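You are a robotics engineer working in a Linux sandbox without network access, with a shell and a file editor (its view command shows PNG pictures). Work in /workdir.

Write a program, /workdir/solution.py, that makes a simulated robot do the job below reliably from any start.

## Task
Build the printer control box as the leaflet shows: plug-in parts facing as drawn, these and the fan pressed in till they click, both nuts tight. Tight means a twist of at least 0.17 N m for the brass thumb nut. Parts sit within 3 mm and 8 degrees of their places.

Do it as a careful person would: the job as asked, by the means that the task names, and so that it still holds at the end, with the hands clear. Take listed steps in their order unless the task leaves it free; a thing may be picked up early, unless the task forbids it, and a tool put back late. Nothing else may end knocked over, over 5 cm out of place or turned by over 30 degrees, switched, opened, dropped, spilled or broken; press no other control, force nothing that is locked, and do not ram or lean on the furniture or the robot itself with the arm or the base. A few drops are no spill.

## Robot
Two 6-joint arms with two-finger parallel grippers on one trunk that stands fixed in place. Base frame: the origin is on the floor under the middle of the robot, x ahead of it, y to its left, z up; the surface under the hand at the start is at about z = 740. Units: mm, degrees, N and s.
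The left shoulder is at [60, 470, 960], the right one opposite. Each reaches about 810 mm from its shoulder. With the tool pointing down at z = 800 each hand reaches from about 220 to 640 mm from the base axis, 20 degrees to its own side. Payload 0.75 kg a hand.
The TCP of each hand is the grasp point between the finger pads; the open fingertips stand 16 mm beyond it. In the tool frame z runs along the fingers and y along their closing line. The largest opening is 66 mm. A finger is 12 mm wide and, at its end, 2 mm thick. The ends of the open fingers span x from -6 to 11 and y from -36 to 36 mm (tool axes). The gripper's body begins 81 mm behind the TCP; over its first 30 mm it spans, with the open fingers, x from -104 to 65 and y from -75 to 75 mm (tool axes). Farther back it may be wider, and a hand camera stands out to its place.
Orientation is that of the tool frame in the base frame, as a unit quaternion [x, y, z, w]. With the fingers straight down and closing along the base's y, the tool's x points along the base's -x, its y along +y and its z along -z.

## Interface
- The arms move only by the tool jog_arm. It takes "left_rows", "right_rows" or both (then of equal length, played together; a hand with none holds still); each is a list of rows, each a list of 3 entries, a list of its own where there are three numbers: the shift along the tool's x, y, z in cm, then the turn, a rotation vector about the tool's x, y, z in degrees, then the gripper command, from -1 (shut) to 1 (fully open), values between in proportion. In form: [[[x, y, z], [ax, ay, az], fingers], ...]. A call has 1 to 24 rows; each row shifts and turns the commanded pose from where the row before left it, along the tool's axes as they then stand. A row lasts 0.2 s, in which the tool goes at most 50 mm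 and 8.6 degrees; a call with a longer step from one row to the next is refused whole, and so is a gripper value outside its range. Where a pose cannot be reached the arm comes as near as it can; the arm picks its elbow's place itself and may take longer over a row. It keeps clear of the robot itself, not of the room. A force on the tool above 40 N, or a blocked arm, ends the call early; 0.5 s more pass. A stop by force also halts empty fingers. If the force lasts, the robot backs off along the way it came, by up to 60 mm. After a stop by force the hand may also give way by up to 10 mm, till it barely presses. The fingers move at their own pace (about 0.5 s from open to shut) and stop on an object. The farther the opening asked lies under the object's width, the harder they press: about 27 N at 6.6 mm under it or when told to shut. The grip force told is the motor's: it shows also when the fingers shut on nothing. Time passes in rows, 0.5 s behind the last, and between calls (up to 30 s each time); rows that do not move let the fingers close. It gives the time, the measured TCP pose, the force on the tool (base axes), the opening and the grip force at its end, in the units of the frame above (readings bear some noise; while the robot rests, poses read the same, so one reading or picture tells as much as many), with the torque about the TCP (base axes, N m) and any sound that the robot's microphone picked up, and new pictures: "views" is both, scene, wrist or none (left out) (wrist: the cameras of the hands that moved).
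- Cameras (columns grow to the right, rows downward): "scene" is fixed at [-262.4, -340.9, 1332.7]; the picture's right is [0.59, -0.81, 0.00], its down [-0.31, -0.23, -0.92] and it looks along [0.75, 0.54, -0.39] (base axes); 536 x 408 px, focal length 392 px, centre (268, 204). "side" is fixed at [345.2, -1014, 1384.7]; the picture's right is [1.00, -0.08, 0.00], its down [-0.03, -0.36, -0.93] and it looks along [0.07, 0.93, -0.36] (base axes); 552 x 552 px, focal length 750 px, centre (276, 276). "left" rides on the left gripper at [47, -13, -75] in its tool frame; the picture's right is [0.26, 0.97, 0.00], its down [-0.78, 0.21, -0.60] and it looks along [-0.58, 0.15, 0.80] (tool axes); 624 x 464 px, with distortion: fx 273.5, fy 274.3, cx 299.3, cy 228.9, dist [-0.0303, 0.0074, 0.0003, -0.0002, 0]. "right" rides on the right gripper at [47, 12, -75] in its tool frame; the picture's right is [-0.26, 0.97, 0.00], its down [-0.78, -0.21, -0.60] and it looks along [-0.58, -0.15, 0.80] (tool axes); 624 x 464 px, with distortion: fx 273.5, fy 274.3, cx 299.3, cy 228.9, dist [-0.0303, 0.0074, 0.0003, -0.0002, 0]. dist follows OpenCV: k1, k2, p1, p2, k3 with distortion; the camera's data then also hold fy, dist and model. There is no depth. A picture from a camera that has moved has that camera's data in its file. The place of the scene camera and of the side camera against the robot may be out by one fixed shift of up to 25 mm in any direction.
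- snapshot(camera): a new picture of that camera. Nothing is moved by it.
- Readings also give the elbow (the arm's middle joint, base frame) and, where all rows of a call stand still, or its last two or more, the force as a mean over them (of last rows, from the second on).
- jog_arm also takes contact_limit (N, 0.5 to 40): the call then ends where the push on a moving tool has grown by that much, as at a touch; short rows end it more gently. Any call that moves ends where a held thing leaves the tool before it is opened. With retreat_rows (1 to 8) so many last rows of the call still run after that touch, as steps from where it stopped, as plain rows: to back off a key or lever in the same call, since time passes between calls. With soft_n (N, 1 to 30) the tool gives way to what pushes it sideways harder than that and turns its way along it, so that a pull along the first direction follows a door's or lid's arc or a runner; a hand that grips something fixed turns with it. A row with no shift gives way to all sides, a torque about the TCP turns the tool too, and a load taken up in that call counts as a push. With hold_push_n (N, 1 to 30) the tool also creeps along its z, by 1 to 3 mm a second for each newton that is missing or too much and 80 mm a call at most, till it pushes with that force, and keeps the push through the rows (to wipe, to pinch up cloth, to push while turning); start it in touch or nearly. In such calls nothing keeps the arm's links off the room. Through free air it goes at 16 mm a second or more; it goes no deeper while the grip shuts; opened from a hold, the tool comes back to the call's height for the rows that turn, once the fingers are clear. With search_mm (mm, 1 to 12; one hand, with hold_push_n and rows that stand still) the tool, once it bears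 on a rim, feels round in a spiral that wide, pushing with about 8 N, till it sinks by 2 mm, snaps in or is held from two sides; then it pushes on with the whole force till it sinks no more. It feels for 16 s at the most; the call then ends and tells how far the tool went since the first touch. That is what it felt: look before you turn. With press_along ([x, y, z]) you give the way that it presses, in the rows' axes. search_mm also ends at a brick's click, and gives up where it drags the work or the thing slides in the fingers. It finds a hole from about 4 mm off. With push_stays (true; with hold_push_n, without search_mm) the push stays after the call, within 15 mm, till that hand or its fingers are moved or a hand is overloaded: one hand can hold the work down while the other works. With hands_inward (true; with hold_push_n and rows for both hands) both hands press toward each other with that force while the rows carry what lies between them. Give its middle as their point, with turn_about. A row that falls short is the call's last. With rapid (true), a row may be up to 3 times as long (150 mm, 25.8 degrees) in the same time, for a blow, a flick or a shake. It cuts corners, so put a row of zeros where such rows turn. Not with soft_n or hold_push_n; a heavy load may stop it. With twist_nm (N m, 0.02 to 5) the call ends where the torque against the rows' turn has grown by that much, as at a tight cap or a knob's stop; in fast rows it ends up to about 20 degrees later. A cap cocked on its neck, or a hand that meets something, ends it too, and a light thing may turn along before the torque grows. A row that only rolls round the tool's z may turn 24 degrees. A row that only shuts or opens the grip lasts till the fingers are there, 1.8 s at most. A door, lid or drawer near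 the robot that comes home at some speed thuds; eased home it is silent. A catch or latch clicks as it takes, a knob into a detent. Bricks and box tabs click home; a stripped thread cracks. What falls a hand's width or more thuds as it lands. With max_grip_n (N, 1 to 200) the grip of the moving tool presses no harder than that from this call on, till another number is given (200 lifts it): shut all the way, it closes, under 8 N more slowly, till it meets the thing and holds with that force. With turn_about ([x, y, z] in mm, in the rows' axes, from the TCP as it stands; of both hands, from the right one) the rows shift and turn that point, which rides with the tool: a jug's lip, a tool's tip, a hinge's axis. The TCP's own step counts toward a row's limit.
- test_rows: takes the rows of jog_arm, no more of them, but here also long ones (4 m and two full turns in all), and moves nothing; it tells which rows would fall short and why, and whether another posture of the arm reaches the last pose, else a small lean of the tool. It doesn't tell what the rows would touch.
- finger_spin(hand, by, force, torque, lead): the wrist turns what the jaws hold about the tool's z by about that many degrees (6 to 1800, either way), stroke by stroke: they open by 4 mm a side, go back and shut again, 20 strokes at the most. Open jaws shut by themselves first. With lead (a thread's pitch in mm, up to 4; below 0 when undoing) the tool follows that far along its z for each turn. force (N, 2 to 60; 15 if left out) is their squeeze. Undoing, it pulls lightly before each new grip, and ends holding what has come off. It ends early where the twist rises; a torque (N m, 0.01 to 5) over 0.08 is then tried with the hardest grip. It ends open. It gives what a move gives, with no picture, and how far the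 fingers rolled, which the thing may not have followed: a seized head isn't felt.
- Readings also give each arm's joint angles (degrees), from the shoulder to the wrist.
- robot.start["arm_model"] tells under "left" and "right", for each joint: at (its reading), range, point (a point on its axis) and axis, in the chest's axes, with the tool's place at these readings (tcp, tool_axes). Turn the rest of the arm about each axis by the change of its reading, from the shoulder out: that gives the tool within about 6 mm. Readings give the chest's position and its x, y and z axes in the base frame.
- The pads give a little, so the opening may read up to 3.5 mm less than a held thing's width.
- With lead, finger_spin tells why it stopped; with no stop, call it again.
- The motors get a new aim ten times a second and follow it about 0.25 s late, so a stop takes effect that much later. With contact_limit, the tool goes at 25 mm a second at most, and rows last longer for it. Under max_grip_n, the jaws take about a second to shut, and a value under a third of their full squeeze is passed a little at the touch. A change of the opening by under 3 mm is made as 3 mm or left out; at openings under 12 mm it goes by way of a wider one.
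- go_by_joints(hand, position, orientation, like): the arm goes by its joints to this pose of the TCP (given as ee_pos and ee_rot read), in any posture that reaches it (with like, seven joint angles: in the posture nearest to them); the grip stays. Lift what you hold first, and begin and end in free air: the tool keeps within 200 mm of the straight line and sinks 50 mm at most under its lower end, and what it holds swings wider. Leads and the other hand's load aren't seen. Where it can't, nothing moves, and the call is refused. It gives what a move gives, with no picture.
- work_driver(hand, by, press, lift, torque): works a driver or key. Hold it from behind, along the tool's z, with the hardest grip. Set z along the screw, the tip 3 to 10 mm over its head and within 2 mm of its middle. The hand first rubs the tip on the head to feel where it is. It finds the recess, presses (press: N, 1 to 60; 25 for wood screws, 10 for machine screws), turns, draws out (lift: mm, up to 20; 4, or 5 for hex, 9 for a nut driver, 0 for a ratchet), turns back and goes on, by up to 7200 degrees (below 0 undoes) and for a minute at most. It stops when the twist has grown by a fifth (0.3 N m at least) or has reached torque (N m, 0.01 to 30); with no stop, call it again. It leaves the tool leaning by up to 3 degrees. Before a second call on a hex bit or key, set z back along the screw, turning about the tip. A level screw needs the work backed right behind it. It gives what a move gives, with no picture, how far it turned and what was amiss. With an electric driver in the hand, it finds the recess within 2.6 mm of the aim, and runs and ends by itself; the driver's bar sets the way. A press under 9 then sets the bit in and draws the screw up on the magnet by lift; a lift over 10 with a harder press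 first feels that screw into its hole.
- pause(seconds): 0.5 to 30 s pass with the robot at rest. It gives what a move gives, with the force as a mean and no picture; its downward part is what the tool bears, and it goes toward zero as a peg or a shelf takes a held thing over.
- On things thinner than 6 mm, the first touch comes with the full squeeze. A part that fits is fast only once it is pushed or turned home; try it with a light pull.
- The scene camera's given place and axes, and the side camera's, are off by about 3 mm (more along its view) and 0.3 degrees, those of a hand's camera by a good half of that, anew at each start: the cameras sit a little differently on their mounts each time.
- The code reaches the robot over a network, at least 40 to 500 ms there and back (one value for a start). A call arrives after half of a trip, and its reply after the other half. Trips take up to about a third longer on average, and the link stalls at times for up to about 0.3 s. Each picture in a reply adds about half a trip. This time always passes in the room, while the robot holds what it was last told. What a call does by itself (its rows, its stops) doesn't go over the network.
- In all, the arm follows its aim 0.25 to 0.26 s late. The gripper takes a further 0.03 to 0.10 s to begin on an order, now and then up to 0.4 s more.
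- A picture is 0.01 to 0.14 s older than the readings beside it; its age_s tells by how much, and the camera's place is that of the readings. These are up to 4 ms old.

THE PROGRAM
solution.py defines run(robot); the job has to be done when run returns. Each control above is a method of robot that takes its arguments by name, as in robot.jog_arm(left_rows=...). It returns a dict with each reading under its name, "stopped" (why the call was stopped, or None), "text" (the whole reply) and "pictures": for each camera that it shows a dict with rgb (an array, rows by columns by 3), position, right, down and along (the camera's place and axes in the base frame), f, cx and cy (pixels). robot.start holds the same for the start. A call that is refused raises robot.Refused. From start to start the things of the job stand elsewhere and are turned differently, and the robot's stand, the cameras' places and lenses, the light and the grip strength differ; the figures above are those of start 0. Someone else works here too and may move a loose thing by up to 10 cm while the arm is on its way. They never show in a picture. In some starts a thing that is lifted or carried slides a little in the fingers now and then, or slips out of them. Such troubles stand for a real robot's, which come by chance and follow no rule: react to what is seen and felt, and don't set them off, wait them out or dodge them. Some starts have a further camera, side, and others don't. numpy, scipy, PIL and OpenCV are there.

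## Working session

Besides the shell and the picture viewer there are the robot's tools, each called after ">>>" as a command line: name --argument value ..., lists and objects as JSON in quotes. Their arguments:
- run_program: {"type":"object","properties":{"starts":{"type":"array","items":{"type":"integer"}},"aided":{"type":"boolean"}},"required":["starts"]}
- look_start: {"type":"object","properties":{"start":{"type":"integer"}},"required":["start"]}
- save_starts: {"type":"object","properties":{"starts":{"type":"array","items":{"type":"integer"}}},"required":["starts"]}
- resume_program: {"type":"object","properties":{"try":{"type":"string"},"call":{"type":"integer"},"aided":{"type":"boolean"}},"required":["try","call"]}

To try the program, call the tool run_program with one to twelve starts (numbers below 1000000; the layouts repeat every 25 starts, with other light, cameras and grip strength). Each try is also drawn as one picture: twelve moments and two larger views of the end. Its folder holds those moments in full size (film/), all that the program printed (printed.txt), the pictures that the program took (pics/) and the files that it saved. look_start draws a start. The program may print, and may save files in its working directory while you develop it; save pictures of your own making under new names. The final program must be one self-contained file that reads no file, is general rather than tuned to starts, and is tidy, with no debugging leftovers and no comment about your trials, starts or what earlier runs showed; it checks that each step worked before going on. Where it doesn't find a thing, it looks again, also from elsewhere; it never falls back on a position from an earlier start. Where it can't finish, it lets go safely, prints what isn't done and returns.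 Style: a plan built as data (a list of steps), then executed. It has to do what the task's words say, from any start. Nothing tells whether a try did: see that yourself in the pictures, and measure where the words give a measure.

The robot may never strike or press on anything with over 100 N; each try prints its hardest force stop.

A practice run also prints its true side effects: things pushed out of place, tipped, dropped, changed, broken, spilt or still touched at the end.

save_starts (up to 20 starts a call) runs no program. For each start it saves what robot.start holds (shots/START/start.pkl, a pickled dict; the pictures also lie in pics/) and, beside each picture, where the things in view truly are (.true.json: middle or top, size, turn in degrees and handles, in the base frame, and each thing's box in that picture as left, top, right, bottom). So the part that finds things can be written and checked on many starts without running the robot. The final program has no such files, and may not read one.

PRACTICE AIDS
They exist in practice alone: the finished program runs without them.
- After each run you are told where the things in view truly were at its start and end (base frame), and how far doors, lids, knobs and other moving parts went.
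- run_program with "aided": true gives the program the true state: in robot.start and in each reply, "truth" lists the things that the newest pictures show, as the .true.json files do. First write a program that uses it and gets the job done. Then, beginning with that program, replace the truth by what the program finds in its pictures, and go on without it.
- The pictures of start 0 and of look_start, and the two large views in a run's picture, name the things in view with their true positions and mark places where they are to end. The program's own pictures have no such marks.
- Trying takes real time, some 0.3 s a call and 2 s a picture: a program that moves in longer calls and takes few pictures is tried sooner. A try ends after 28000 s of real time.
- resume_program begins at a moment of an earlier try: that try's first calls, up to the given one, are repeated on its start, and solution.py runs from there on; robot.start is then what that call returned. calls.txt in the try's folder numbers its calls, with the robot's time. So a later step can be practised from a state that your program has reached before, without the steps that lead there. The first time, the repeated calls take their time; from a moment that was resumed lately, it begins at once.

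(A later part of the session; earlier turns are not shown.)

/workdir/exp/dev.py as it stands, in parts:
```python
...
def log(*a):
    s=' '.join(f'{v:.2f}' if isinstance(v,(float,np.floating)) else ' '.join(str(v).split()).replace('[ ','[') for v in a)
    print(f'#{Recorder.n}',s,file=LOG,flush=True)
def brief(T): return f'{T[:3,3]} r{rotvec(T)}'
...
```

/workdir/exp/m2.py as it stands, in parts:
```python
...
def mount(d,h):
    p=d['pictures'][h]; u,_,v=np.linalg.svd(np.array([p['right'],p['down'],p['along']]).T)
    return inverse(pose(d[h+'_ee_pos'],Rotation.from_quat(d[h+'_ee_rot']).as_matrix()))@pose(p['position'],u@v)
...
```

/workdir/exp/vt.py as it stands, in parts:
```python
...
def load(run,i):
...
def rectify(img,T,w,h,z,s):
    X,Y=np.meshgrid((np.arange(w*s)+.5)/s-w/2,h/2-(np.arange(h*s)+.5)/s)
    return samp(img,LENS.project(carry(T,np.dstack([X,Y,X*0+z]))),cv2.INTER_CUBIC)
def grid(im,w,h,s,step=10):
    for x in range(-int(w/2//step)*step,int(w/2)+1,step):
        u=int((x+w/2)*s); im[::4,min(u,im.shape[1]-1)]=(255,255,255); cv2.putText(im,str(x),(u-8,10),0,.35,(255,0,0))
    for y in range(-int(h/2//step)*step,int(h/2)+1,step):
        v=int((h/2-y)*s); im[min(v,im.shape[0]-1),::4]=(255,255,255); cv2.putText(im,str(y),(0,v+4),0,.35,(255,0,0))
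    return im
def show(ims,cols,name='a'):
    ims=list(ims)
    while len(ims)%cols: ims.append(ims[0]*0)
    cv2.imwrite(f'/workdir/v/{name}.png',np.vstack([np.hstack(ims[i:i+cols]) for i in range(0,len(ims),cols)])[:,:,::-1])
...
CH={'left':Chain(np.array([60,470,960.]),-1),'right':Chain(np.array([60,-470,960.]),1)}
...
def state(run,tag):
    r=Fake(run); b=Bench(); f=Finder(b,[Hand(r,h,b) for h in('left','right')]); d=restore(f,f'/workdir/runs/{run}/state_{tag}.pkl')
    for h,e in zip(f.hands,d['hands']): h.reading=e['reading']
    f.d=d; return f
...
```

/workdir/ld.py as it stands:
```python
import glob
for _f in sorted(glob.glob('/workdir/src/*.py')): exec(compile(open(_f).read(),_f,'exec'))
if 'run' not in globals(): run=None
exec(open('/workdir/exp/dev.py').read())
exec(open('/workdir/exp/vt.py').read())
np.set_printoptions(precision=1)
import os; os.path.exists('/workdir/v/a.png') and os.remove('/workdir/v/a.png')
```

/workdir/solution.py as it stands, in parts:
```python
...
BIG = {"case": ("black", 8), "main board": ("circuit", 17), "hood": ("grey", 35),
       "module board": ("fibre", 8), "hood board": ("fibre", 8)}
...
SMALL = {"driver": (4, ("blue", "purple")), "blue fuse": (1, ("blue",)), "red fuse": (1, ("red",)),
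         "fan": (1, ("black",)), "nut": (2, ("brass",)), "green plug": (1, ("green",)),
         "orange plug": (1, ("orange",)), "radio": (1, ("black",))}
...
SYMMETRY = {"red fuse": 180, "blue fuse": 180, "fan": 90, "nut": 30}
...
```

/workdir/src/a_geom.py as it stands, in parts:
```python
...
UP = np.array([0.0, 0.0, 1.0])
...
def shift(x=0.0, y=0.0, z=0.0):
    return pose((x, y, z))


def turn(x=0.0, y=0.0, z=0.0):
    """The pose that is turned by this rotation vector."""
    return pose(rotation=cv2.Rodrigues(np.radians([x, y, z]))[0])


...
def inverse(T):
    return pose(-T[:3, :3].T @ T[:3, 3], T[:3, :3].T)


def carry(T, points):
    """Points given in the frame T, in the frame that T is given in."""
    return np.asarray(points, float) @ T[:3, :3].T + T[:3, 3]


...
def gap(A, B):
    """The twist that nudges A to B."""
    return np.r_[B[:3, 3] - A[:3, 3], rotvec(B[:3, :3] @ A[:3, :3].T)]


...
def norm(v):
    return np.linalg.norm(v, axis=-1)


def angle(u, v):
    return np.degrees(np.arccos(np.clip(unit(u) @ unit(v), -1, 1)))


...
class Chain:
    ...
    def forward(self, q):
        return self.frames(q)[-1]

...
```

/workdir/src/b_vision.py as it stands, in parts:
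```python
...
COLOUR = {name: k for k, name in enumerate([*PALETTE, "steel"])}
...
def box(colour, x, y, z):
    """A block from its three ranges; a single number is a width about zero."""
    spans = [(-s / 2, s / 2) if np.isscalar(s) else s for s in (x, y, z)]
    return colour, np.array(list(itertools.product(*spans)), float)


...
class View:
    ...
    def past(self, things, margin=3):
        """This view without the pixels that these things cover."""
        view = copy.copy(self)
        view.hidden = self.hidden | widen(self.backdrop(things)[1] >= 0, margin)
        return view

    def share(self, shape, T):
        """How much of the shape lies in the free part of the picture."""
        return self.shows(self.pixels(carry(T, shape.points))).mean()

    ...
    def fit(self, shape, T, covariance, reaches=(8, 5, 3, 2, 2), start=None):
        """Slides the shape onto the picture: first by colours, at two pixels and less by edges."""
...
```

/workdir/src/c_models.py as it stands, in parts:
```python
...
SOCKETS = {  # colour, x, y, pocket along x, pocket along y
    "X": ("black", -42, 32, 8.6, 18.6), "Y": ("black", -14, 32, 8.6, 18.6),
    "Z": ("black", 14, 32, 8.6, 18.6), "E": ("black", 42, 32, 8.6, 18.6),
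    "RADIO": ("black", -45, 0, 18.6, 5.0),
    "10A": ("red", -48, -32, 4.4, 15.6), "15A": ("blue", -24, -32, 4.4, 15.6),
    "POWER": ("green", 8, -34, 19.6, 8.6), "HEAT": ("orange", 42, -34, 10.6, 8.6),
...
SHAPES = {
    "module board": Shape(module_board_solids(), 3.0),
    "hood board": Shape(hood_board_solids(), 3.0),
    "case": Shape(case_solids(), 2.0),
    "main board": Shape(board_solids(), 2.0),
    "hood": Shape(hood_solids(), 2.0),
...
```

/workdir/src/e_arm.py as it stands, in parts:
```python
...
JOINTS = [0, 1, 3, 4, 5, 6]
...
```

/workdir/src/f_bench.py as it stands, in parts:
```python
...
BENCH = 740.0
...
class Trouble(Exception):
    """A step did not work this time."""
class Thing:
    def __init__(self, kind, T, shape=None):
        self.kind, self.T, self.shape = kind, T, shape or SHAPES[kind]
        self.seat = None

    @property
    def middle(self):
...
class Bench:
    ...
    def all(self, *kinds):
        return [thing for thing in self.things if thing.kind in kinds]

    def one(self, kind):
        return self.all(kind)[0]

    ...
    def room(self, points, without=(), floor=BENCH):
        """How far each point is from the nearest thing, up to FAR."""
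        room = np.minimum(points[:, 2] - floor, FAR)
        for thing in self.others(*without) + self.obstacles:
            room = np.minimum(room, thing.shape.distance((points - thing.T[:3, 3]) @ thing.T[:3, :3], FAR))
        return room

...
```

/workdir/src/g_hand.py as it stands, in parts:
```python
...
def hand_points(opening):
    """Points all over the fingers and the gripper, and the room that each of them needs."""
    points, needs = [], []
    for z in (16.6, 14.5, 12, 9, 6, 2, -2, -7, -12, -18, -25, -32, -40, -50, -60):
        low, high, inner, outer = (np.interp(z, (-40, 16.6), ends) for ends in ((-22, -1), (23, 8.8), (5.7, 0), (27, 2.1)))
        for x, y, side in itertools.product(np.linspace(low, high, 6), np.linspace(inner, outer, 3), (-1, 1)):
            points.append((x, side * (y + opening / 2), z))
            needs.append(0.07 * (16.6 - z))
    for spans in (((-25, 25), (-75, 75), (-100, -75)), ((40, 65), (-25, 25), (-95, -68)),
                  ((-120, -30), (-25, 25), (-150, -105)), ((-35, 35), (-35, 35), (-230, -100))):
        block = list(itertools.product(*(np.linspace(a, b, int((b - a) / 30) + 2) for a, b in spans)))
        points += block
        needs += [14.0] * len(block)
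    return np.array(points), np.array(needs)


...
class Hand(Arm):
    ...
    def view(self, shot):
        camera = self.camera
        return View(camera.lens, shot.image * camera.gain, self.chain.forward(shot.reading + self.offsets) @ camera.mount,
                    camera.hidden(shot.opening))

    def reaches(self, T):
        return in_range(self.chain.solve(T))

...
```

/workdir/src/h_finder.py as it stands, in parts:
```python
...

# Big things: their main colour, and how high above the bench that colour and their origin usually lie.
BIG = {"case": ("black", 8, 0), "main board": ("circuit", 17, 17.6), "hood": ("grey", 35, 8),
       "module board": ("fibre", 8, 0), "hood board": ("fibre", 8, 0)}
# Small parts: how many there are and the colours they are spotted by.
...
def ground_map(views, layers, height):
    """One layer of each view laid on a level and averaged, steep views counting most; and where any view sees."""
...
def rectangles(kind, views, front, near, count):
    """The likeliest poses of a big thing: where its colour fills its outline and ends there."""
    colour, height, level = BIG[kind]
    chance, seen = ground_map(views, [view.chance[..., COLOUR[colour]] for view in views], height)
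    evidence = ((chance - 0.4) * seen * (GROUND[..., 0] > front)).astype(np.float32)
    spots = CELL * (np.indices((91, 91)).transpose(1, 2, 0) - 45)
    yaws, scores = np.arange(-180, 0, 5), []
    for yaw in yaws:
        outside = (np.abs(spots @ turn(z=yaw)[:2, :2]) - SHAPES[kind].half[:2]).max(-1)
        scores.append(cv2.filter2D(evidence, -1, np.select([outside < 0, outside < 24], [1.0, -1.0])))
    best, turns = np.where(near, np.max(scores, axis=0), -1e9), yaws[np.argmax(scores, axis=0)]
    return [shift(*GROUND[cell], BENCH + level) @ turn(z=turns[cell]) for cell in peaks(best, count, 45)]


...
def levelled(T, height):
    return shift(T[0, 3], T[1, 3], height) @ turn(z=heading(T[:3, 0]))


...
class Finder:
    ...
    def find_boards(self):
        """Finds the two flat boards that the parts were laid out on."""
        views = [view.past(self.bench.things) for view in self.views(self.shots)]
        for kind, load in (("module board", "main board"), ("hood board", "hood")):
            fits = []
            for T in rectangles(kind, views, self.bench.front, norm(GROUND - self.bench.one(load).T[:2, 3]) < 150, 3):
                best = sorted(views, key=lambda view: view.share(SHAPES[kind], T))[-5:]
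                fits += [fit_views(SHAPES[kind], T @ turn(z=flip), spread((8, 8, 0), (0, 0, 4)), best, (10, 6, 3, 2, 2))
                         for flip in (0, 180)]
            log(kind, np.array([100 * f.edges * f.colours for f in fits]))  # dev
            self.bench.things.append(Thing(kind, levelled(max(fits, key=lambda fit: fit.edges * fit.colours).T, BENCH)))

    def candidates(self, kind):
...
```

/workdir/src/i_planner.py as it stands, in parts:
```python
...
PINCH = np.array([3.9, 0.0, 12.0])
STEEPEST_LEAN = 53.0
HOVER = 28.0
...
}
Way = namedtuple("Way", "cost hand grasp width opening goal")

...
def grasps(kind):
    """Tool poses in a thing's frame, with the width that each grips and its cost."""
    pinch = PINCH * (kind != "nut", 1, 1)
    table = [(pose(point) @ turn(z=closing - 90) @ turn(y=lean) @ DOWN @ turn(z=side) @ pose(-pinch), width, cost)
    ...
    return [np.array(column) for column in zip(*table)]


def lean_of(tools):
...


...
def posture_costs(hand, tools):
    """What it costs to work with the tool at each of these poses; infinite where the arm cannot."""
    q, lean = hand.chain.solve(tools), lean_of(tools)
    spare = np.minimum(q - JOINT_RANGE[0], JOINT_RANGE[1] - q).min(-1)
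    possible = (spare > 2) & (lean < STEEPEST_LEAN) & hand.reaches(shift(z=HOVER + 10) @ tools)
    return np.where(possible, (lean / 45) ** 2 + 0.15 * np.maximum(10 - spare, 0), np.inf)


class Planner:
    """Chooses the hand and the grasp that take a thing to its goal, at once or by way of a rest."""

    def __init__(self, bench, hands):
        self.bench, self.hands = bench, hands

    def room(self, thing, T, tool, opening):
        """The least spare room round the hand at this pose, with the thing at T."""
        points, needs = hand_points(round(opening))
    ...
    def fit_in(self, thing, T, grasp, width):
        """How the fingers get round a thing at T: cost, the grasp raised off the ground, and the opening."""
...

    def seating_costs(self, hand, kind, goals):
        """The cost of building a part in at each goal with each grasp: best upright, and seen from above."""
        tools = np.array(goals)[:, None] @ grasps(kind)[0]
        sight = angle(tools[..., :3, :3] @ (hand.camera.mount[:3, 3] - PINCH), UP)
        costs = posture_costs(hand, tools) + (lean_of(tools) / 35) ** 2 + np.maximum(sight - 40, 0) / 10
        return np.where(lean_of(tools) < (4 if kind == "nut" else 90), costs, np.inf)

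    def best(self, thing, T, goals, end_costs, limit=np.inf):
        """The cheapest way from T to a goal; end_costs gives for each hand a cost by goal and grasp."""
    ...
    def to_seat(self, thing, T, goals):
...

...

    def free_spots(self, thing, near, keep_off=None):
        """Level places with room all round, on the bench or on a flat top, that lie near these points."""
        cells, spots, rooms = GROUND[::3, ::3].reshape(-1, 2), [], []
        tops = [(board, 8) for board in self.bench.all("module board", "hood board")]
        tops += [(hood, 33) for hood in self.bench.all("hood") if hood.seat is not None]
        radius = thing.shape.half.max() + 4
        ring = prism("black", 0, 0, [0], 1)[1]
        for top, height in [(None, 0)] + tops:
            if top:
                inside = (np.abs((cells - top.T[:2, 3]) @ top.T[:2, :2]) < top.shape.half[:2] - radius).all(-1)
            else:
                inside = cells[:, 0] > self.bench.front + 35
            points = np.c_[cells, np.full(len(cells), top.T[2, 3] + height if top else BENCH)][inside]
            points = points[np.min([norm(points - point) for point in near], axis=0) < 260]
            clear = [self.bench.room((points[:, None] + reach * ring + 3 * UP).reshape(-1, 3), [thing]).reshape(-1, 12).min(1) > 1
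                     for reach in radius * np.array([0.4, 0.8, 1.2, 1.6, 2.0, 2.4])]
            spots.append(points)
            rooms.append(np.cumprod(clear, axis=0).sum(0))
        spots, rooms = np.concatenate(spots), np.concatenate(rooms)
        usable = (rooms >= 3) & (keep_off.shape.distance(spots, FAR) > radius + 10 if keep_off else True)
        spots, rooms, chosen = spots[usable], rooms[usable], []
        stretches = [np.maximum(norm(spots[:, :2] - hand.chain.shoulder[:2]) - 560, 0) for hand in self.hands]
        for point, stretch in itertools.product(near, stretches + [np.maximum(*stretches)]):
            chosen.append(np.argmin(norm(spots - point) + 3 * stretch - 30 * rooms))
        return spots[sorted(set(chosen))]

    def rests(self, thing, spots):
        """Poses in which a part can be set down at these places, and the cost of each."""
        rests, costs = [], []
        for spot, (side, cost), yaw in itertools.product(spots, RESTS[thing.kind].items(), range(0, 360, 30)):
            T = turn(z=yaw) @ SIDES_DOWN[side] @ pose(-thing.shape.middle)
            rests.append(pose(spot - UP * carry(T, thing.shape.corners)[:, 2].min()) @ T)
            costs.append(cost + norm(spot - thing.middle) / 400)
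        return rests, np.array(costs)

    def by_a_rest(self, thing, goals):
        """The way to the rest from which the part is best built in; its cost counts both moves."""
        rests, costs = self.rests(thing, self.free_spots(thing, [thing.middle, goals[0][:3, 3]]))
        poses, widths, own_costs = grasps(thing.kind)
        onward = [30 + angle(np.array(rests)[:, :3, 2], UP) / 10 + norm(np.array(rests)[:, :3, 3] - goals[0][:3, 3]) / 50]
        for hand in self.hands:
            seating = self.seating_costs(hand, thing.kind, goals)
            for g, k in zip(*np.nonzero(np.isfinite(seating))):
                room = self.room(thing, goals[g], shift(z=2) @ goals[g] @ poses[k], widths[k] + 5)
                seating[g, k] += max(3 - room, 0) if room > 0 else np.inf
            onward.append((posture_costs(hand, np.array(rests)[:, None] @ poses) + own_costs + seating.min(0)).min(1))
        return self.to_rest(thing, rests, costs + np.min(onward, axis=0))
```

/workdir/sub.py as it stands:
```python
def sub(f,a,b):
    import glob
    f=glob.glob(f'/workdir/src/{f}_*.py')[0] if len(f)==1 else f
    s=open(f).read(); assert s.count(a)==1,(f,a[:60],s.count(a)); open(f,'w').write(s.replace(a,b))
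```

View /workdir/v/a.png

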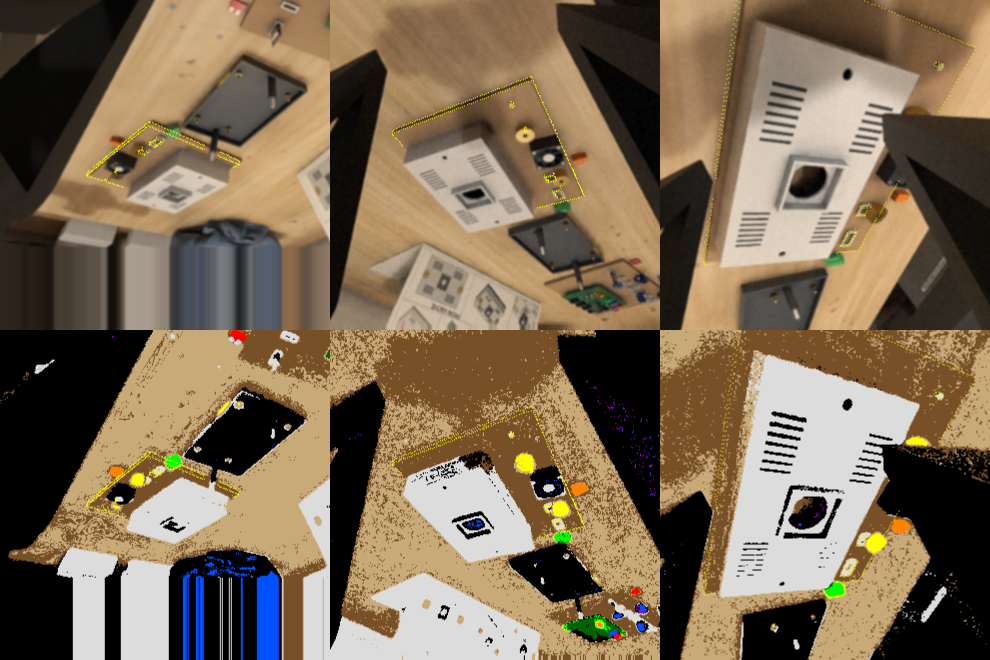

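```bash
cd /workdir && export OMP_NUM_THREADS=1 OPENBLAS_NUM_THREADS=1 && python3 - <<'E'
exec(open('/workdir/sub.py').read())
sub('h','''    chance, seen = ground_map(views, [view.chance[..., COLOUR[colour]] for view in views], height)
''','''    chance, seen = ground_map(views, [view.chance[..., COLOUR[colour or "wood"]] for view in views], height)
    if not colour:
        chance = np.clip(1.2 - 2 * chance, -0.2, 1)
''')
sub('h','"module board": ("fibre", 8, 0), "hood board": ("fibre", 8, 0)','"module board": (None, 8, 0), "hood board": (None, 8, 0)')
sub('h','their main colour, and how high above the bench that colour and their origin usually lie.','their main colour (None: any but the bench\'s), and the usual heights of that colour and of their origin.')
sub('h','''        views = [view.past(self.bench.things) for view in self.views(self.shots)]
''','''        whole = [view.past(self.bench.all("case")) for view in self.views(self.shots)]
        views = [view.past(self.bench.things) for view in whole]
''')
sub('h','for T in rectangles(kind, views, self.bench.front, norm','for T in rectangles(kind, whole, self.bench.front, norm')
sub('h','key=lambda view: view.share(SHAPES[kind], T))[-5:]','key=lambda view: view.share(SHAPES[kind], T) / norm(gap(view.camera, T)[:3]))[-5:]')
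E
cat > /tmp/a.py <<'E'
exec(open('/workdir/ld.py').read())
LOG=sys.stdout
for r in('010_start4','010_start5','009_start3'):
    f=state(r,'survey'); f.bench.things=f.bench.all('case','hood','main board'); f.find_boards(); print([brief(t.T) for t in f.bench.things[3:]])
f=state('010_start5','end'); b=f.bench; P=Planner(b,f.hands)
for t in b.all(*SMALL): t.T=shift(z=-b.room(carry(t.T,t.shape.points),[t]).min())@t.T
case=b.one('case'); case.T=shift(392,58,740)@turn(z=-90)
BOARD=shift(z=11.6)
def pw(t,w,t0): print(t.kind,None if w is None else (round(w.cost,1),w.hand.name,'lean',round(lean_of(t.T@w.grasp)),round(lean_of(w.goal@w.grasp)),w.width,w.opening,w.goal[:3,3],round(angle(w.goal[:3,2],UP))),round(time.time()-t0,1))
D=iter(b.all('driver')); N=iter(b.all('nut'))
steps=[(b.one('main board'),BOARD)]+[(next(D) if len(k)==1 else b.one({'RADIO':'radio','10A':'red fuse','15A':'blue fuse','POWER':'green plug','HEAT':'orange plug'}[k]),BOARD@shift(*v[1:3])) for k,v in SOCKETS.items()]+[(b.one('hood'),shift(z=14))]+[(next(N),shift(x,0,52)) for x in(-83,83)]+[(b.one('fan'),shift(z=47))]
np.set_printoptions(legacy='1.25')
for t,seat in steps:
    goals=[case.T@seat@turn(z=a) for a in range(0,360,{**SYMMETRY,'hood':180}.get(t.kind,360))]
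    for k in range(3):
        t0=time.time(); w=P.to_seat(t,t.T,goals); pw(t,w,t0)
        if w and w.cost<5 or t.kind in BIG: break
        t0=time.time(); w=P.by_a_rest(t,goals); print('   ',end=''); pw(t,w,t0)
        if w is None: break
        t.T=w.goal
    t.T=goals[0]; t.seat=seat
E
python3 /tmp/a.py 2>&1 | sed 's/array//'
```

```text
#0 module board [56.8 36.4 22. 16.2 9.2 7.8]
#0 hood board [54.4 48.4 5.3 4.7 22.2 22.1]
['[447.3 382.6 740. ] r[  0.    0.  -81.2]', '[ 437.5 -150.9  740. ] r[ -0.   -0.  -97.9]']
#0 module board [61.6 31.7 5. 7. 12.9 19.7]
#0 hood board [54. 53.6 8.9 8.7 7.8 6.2]
['[531.3 313.1 740. ] r[ -0.  -0. -90.]', '[ 530.6 -197.4  740. ] r[ -0.   -0.  -90.1]']
#0 module board [55. 21.4 20.7 15.7 5.6 5.7]
#0 hood board [54.6 37.9 5.5 4.6 9.2 16.7]
['[523.1 317.  740. ] r[  0.    0.  -89.8]', '[ 522.8 -195.1  740. ] r[ -0.   -0.  -90.1]']
main board (0.0, 'left', 'lean', 0, 0, 14, 25, ([392. ,  58. , 751.6]), 0) 0.0
driver None 0.0
   driver (11.4, 'left', 'lean', 18, 22, 20.6, 31.6, ([388. , -65.4, 747.5]), 90) 0.5
driver None 0.1
   driver (9.1, 'right', 'lean', 0, 0, 20.6, 31.6, ([382.7, -66.8, 747.5]), 90) 0.6
driver None 0.2
   driver (9.1, 'right', 'lean', 0, 0, 20.6, 31.6, ([388. , -65.4, 747.5]), 90) 0.5
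driver None 0.0
   driver (41.8, 'left', 'lean', 4, 7, 20.6, 31.6, ([486.8, 110.7, 747.5]), 90) 0.5
driver None 0.0
   driver (41.1, 'left', 'lean', 8, 8, 20.6, 31.6, ([486.8, 110.7, 747.5]), 90) 0.3
driver None 0.0
   driver (41.1, 'left', 'lean', 8, 8, 20.6, 31.6, ([486.8, 110.7, 747.5]), 90) 0.3
driver None 0.0
   driver (1.4, 'left', 'lean', 26, 37, 20.6, 31.6, ([388. , 200. , 739.8]), 0) 0.4
driver (0.0, 'left', 'lean', 0, 0, 20.6, 31.6, ([424. ,  44. , 751.6]), 0) 0.0
driver None 0.0
   driver (43.8, 'left', 'lean', 6, 30, 15.0, 26.0, ([486.8,  13.3, 750.3]), 90) 0.4
driver None 0.0
   driver (43.5, 'left', 'lean', 30, 30, 15.0, 26.0, ([486.8,   1.3, 750.3]), 90) 0.3
driver None 0.0
   driver (43.5, 'left', 'lean', 30, 30, 15.0, 26.0, ([486.8,   1.3, 750.3]), 90) 0.3
radio (0.0, 'left', 'lean', 4, 0, 20.6, 31.6, ([392. , 103. , 751.6]), 0) 0.0
red fuse None 0.1
   red fuse (7.6, 'left', 'lean', 8, 8, 19, 30, ([524.7, 395.9, 750.5]), 90) 0.5
red fuse None 0.1
   red fuse (7.4, 'left', 'lean', 0, 0, 19, 30, ([520. , 394.6, 750.5]), 90) 0.5
red fuse None 0.1
   red fuse (7.4, 'left', 'lean', 0, 0, 19, 30, ([524.7, 412.1, 750.5]), 90) 0.5
blue fuse None 0.1
   blue fuse (8.1, 'left', 'lean', 23, 22, 19, 30, ([384.1, -80.7, 742.5]), 90) 0.5
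blue fuse None 0.1
   blue fuse (5.8, 'right', 'lean', 0, 0, 19, 30, ([385.4, -76. , 742.5]), 90) 0.4
blue fuse None 0.1
   blue fuse (6.0, 'right', 'lean', 8, 8, 19, 30, ([371.3, -67.9, 742.5]), 90) 0.5
green plug None 0.0
   green plug (43.1, 'right', 'lean', 7, 8, 21, 27, ([376. , -65.7, 746. ]), 90) 0.4
green plug None 0.0
   green plug (2.6, 'right', 'lean', 37, 53, 21, 32, ([375.9, -76. , 740. ]), 0) 0.4
green plug (0.4, 'right', 'lean', 15, 15, 12, 23, ([358. ,  50. , 751.6]), 0) 0.0
orange plug None 0.2
   orange plug (41.6, 'right', 'lean', 7, 8, 12, 23, ([375.9, -65.7, 745.9]), 90) 0.5
orange plug None 0.1
   orange plug (2.2, 'right', 'lean', 38, 52, 12, 23, ([376., -76., 740.]), 0) 0.4
orange plug (0.1, 'right', 'lean', 0, 0, 12, 23, ([358. ,  16. , 751.6]), 0) 0.0
hood (0.6, 'right', 'lean', 15, 15, 46.6, 57.6, ([392.,  58., 754.]), 0) 0.0
nut None 0.0
   nut (1.4, 'right', 'lean', 30, 23, 23.6, 34.6, ([364.,  -4., 787.]), 0) 1.0
nut (0.0, 'left', 'lean', 0, 0, 23.6, 34.6, ([392., 141., 792.]), 0) 0.0
nut (0.0, 'right', 'lean', 0, 0, 23.6, 34.6, ([392., -25., 792.]), 0) 0.0
fan (0.4, 'right', 'lean', 4, 15, 40, 51, ([392.,  58., 787.]), 0) 0.0
```

```bash
cd /workdir && export OMP_NUM_THREADS=1 OPENBLAS_NUM_THREADS=1 && cat > /tmp/a.py <<'E'
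exec(open('/workdir/ld.py').read())
ims=[]
for i in range(12,18):
    d=load('004',i); T=CH['left'].forward(np.array(d['left_joint angles'])[JOINTS]); L=inverse(d['C'])@T; c=inverse(L)[:3,3]; print(i,c)
    ims.append((abs(c[0]+60)/abs(c[1]),grid(rectify(d['img'],L@shift(-20,0,-80)@turn(x=-90),240,220,0,2),240,220,2,20)))
ims.sort(key=lambda x:x[0]); show([x[1] for x in ims[:2]],2)
E
python3 /tmp/a.py
```

```text
12 [  15.8 -223.   -60.8]
13 [ 168.1 -144.7  -60.2]
14 [220.8  16.6 -61.3]
15 [144.  167.6 -60.6]
16 [-141.3 -168.8  -60.8]
17 [-219.2  -18.7  -61.8]
```

View /workdir/v/a.png

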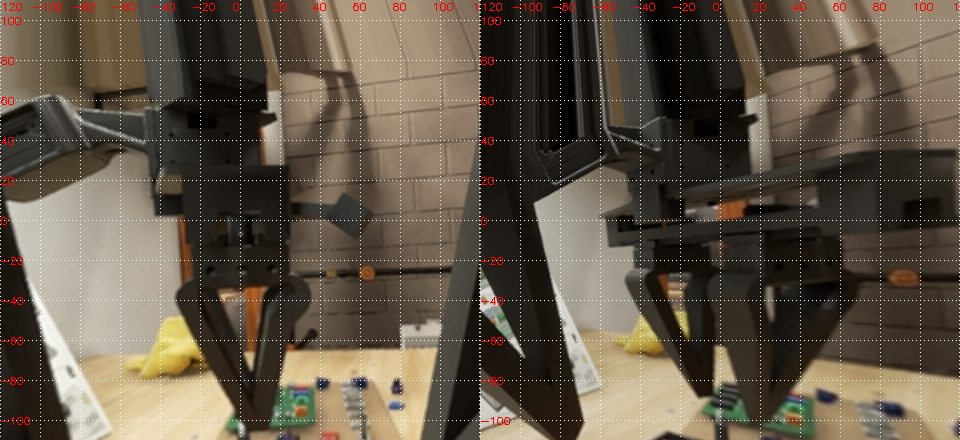

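```bash
cd /workdir && export OMP_NUM_THREADS=1 OPENBLAS_NUM_THREADS=1 && python3 - <<'E'
exec(open('/workdir/sub.py').read())
s=open('src/g_hand.py').read()
a=s.index('    for spans in'); b=s.index('    return np.array(points), np.array(needs)')
s=s[:a]+'''    for spans in GRIPPER_BLOCKS:
        block = list(itertools.product(*(np.linspace(a, b, int((b - a) / 19) + 2) for a, b in spans)))
        points += block
        needs += [8.0] * len(block)
'''+s[b:]
s=s.replace('Shot = ','''GRIPPER_BLOCKS = [((-22, 22), (-75, 75), (-100, -66)), ((44, 62), (-22, 22), (-92, -74)),
                  ((-104, -50), (-22, 22), (-135, -103)), ((-45, 28), (-35, 35), (-190, -100))]
Shot = ''')
open('src/g_hand.py','w').write(s)
s=open('src/i_planner.py').read()
a=s.index('    def seating_costs'); b=s.index('    def free_spots')
s=s[:a]+s[b:]
a=s.index('    def by_a_rest')
s=s[:a]+'''    def let_go_cost(self, thing, T, grasp, width):
        low, high = (self.room(thing, T, shift(z=up) @ T @ grasp, width + 5) for up in (0.5, 4))
        return max(3 - high, 0) if low > 0 else np.inf

    def way(self, thing, goals, seated=True):
        """The first move of the cheapest chain that takes a thing to one of the goals, by way of rests if need be.

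        Stops are the thing's pose, the goals and the rests. A grasp's room at a stop is worked out
        only once the cheapest chain passes there.
        """
        poses, widths, own_costs = grasps(thing.kind)
        rests, stays = self.rests(thing, self.free_spots(thing, [thing.middle, goals[0][:3, 3]]))
        stops = np.array([thing.T, *goals, *rests])
        ends, stays = slice(1, len(goals) + 1), np.r_[np.inf, np.zeros(len(goals)), stays]
        costs = np.array([posture_costs(hand, stops[:, None] @ poses) for hand in self.hands]) + own_costs / 2
        costs[:, 0] += thing.failures
        if seated:
            costs[:, ends] += [seating_costs(hand, thing.kind, stops[ends, None] @ poses) for hand in self.hands]
        checked = {}
        while True:
            values, onward = np.full(len(stops), np.inf), []
            for _ in range(4):
                values[ends] = 0
                onward.append(stays + values)
                totals = costs + (costs + onward[-1][:, None]).min(1, keepdims=True)
                values = totals.min((0, 2))
            if values[0] == np.inf:
                raise Trouble("no hand can get a grip on the %s" % thing.kind)
            chain, here = [], 0
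            while not 0 < here <= len(goals):
                arrivals = costs + onward.pop()[:, None]
                h, k = np.unravel_index((costs[:, here] + arrivals.min(1)).argmin(), costs[:, here].shape)
                chain.append((h, k, here, arrivals[h, :, k].argmin()))
                here = chain[-1][3]
            unchecked = {(stop, k) for _, k, *both in chain for stop in both} - set(checked)
            if not unchecked:
                h, k, _, stop = chain[0]
                log('way', thing.kind, values[0], [(self.hands[h].name, int(lean_of(stops[a] @ poses[k])), int(lean_of(stops[b] @ poses[k])), stops[b, :3, 3].astype(int).tolist(), int(angle(stops[b, :3, 2], UP))) for h, k, a, b in chain], len(checked))  # dev
                return Way(self.hands[h], k, *checked[0, k][1:], widths[k], stops[stop], stop <= len(goals))
            for stop, k in unchecked:
                if seated and 0 < stop <= len(goals):
                    checked[stop, k] = [self.let_go_cost(thing, stops[stop], poses[k], widths[k])]
                else:
                    checked[stop, k] = self.fit_in(thing, stops[stop], poses[k], widths[k])
                costs[:, stop, k] += checked[stop, k][0]
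'''
s=s.replace('"cost hand grasp width opening goal"','"hand number grasp opening width goal final"')
s=s.replace('RESTS[thing.kind].items()','RESTS.get(thing.kind, {}).items()').replace('costs.append(cost + norm','costs.append(1.5 + cost + norm')
s=s.replace('''class Planner:''','''def seating_costs(hand, kind, tools):
    """A part is best built in with the tool upright and the camera above it; a nut only so."""
    sight = angle(tools[..., :3, :3] @ (hand.camera.mount[:3, 3] - PINCH), UP)
    costs = (lean_of(tools) / 30) ** 2 + np.maximum(sight - 40, 0) / 10
    return np.where(lean_of(tools) < (4 if kind == "nut" else 90), costs, np.inf)


class Planner:''')
s=s.replace('''    possible = (spare > 2) & (lean < STEEPEST_LEAN) & hand.reaches(shift(z=HOVER + 10) @ tools)
''','''    corners = np.concatenate([box("black", *spans)[1] for spans in GRIPPER_BLOCKS])
    lowest = (tools[..., 2, :3] @ corners.T).min(-1) + tools[..., 2, 3]
    possible = (spare > 2) & (lean < STEEPEST_LEAN) & (lowest > BENCH + 4) & hand.reaches(shift(z=HOVER + 10) @ tools)
''').replace('STEEPEST_LEAN = 53.0','STEEPEST_LEAN = 55.0')
open('src/i_planner.py','w').write(s)
sub('f','        self.seat = None\n','        self.seat = None\n        self.failures = 0\n')
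sub('h','''            self.bench.things.append(Thing(kind, levelled(max(fits, key=lambda fit: fit.edges * fit.colours).T, BENCH)))
''','''            best = max(fits, key=lambda fit: fit.edges * fit.colours * (1 + 0.07 * fit.T[0, 1]))
            self.bench.things.append(Thing(kind, levelled(best.T, BENCH)))
''')
E
cat > exp/m12.py <<'E'
exec(open('/workdir/ld.py').read())
LOG=sys.stdout
f=state(sys.argv[1],'end'); b=f.bench; P=Planner(b,f.hands)
for t in b.all(*SMALL): t.T=shift(z=-b.room(carry(t.T,t.shape.points),[t]).min())@t.T
case=b.one('case'); case.T=shift(b.front+62,float(sys.argv[2]),740)@turn(z=-90)
BOARD=shift(z=11.6)
D=iter(b.all('driver')); N=iter(b.all('nut'))
steps=[(b.one('main board'),BOARD)]+[(next(D) if len(k)==1 else b.one({'RADIO':'radio','10A':'red fuse','15A':'blue fuse','POWER':'green plug','HEAT':'orange plug'}[k]),BOARD@shift(*v[1:3])) for k,v in SOCKETS.items()]+[(b.one('hood'),shift(z=14))]+[(next(N),shift(x,0,52)) for x in(-83,83)]+[(b.one('fan'),shift(z=47))]
for t,seat in steps:
    goals=[case.T@seat@turn(z=a) for a in range(0,360,{**SYMMETRY,'hood':180}.get(t.kind,360))]
    t0=time.time()
    try: P.way(t,goals)
    except Trouble as e: print(e)
    if time.time()-t0>3: print(round(time.time()-t0))
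    t.T=goals[0]; t.seat=seat
E
python3 exp/m12.py 010_start5 58
```

```text
#0 way main board 0.00 [('left', 0, 0, [392, 58, 751], 0)] 2
#0 way driver 5.56 [('left', 4, 0, [577, 421, 755], 90), ('left', 45, 44, [568, 416, 747], 0), ('left', 0, 0, [424, 100, 751], 0)] 6
#0 way driver 3.80 [('left', 49, 44, [400, 440, 739], 0), ('left', 0, 0, [424, 72, 751], 0)] 4
#0 way driver 2.65 [('left', 26, 37, [388, 200, 739], 0), ('left', 0, 0, [424, 44, 751], 0)] 8
#0 way driver 8.33 [('left', 5, 29, [378, 314, 750], 90), ('left', 44, 45, [388, 320, 739], 0), ('left', 7, 7, [424, 16, 751], 0)] 8
#0 way radio 0.01 [('left', 3, 0, [392, 103, 751], 0)] 2
#0 way red fuse 11.24 [('left', 44, 45, [520, 404, 748], 0), ('left', 0, 0, [360, 106, 751], 0)] 56
#0 way blue fuse 11.10 [('left', 45, 44, [508, 272, 748], 0), ('left', 0, 0, [360, 82, 751], 0)] 25
#0 way green plug 7.41 [('right', 7, 7, [396, -93, 746], 90), ('right', 45, 45, [388, -88, 740], 0), ('right', 7, 7, [358, 50, 751], 0)] 80
#0 way orange plug 6.30 [('right', 7, 7, [398, -75, 745], 90), ('right', 37, 52, [387, -76, 740], 0), ('right', 0, 0, [358, 16, 751], 0)] 69
#0 way hood 0.67 [('right', 15, 14, [392, 58, 754], 0)] 2
#0 way nut 2.85 [('right', 35, 14, [364, -4, 787], 0), ('left', 0, 0, [392, 141, 792], 0)] 10
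#0 way nut 0.00 [('right', 0, 0, [392, -25, 792], 0)] 2
#0 way fan 0.45 [('right', 4, 14, [392, 58, 787], 0)] 2
```

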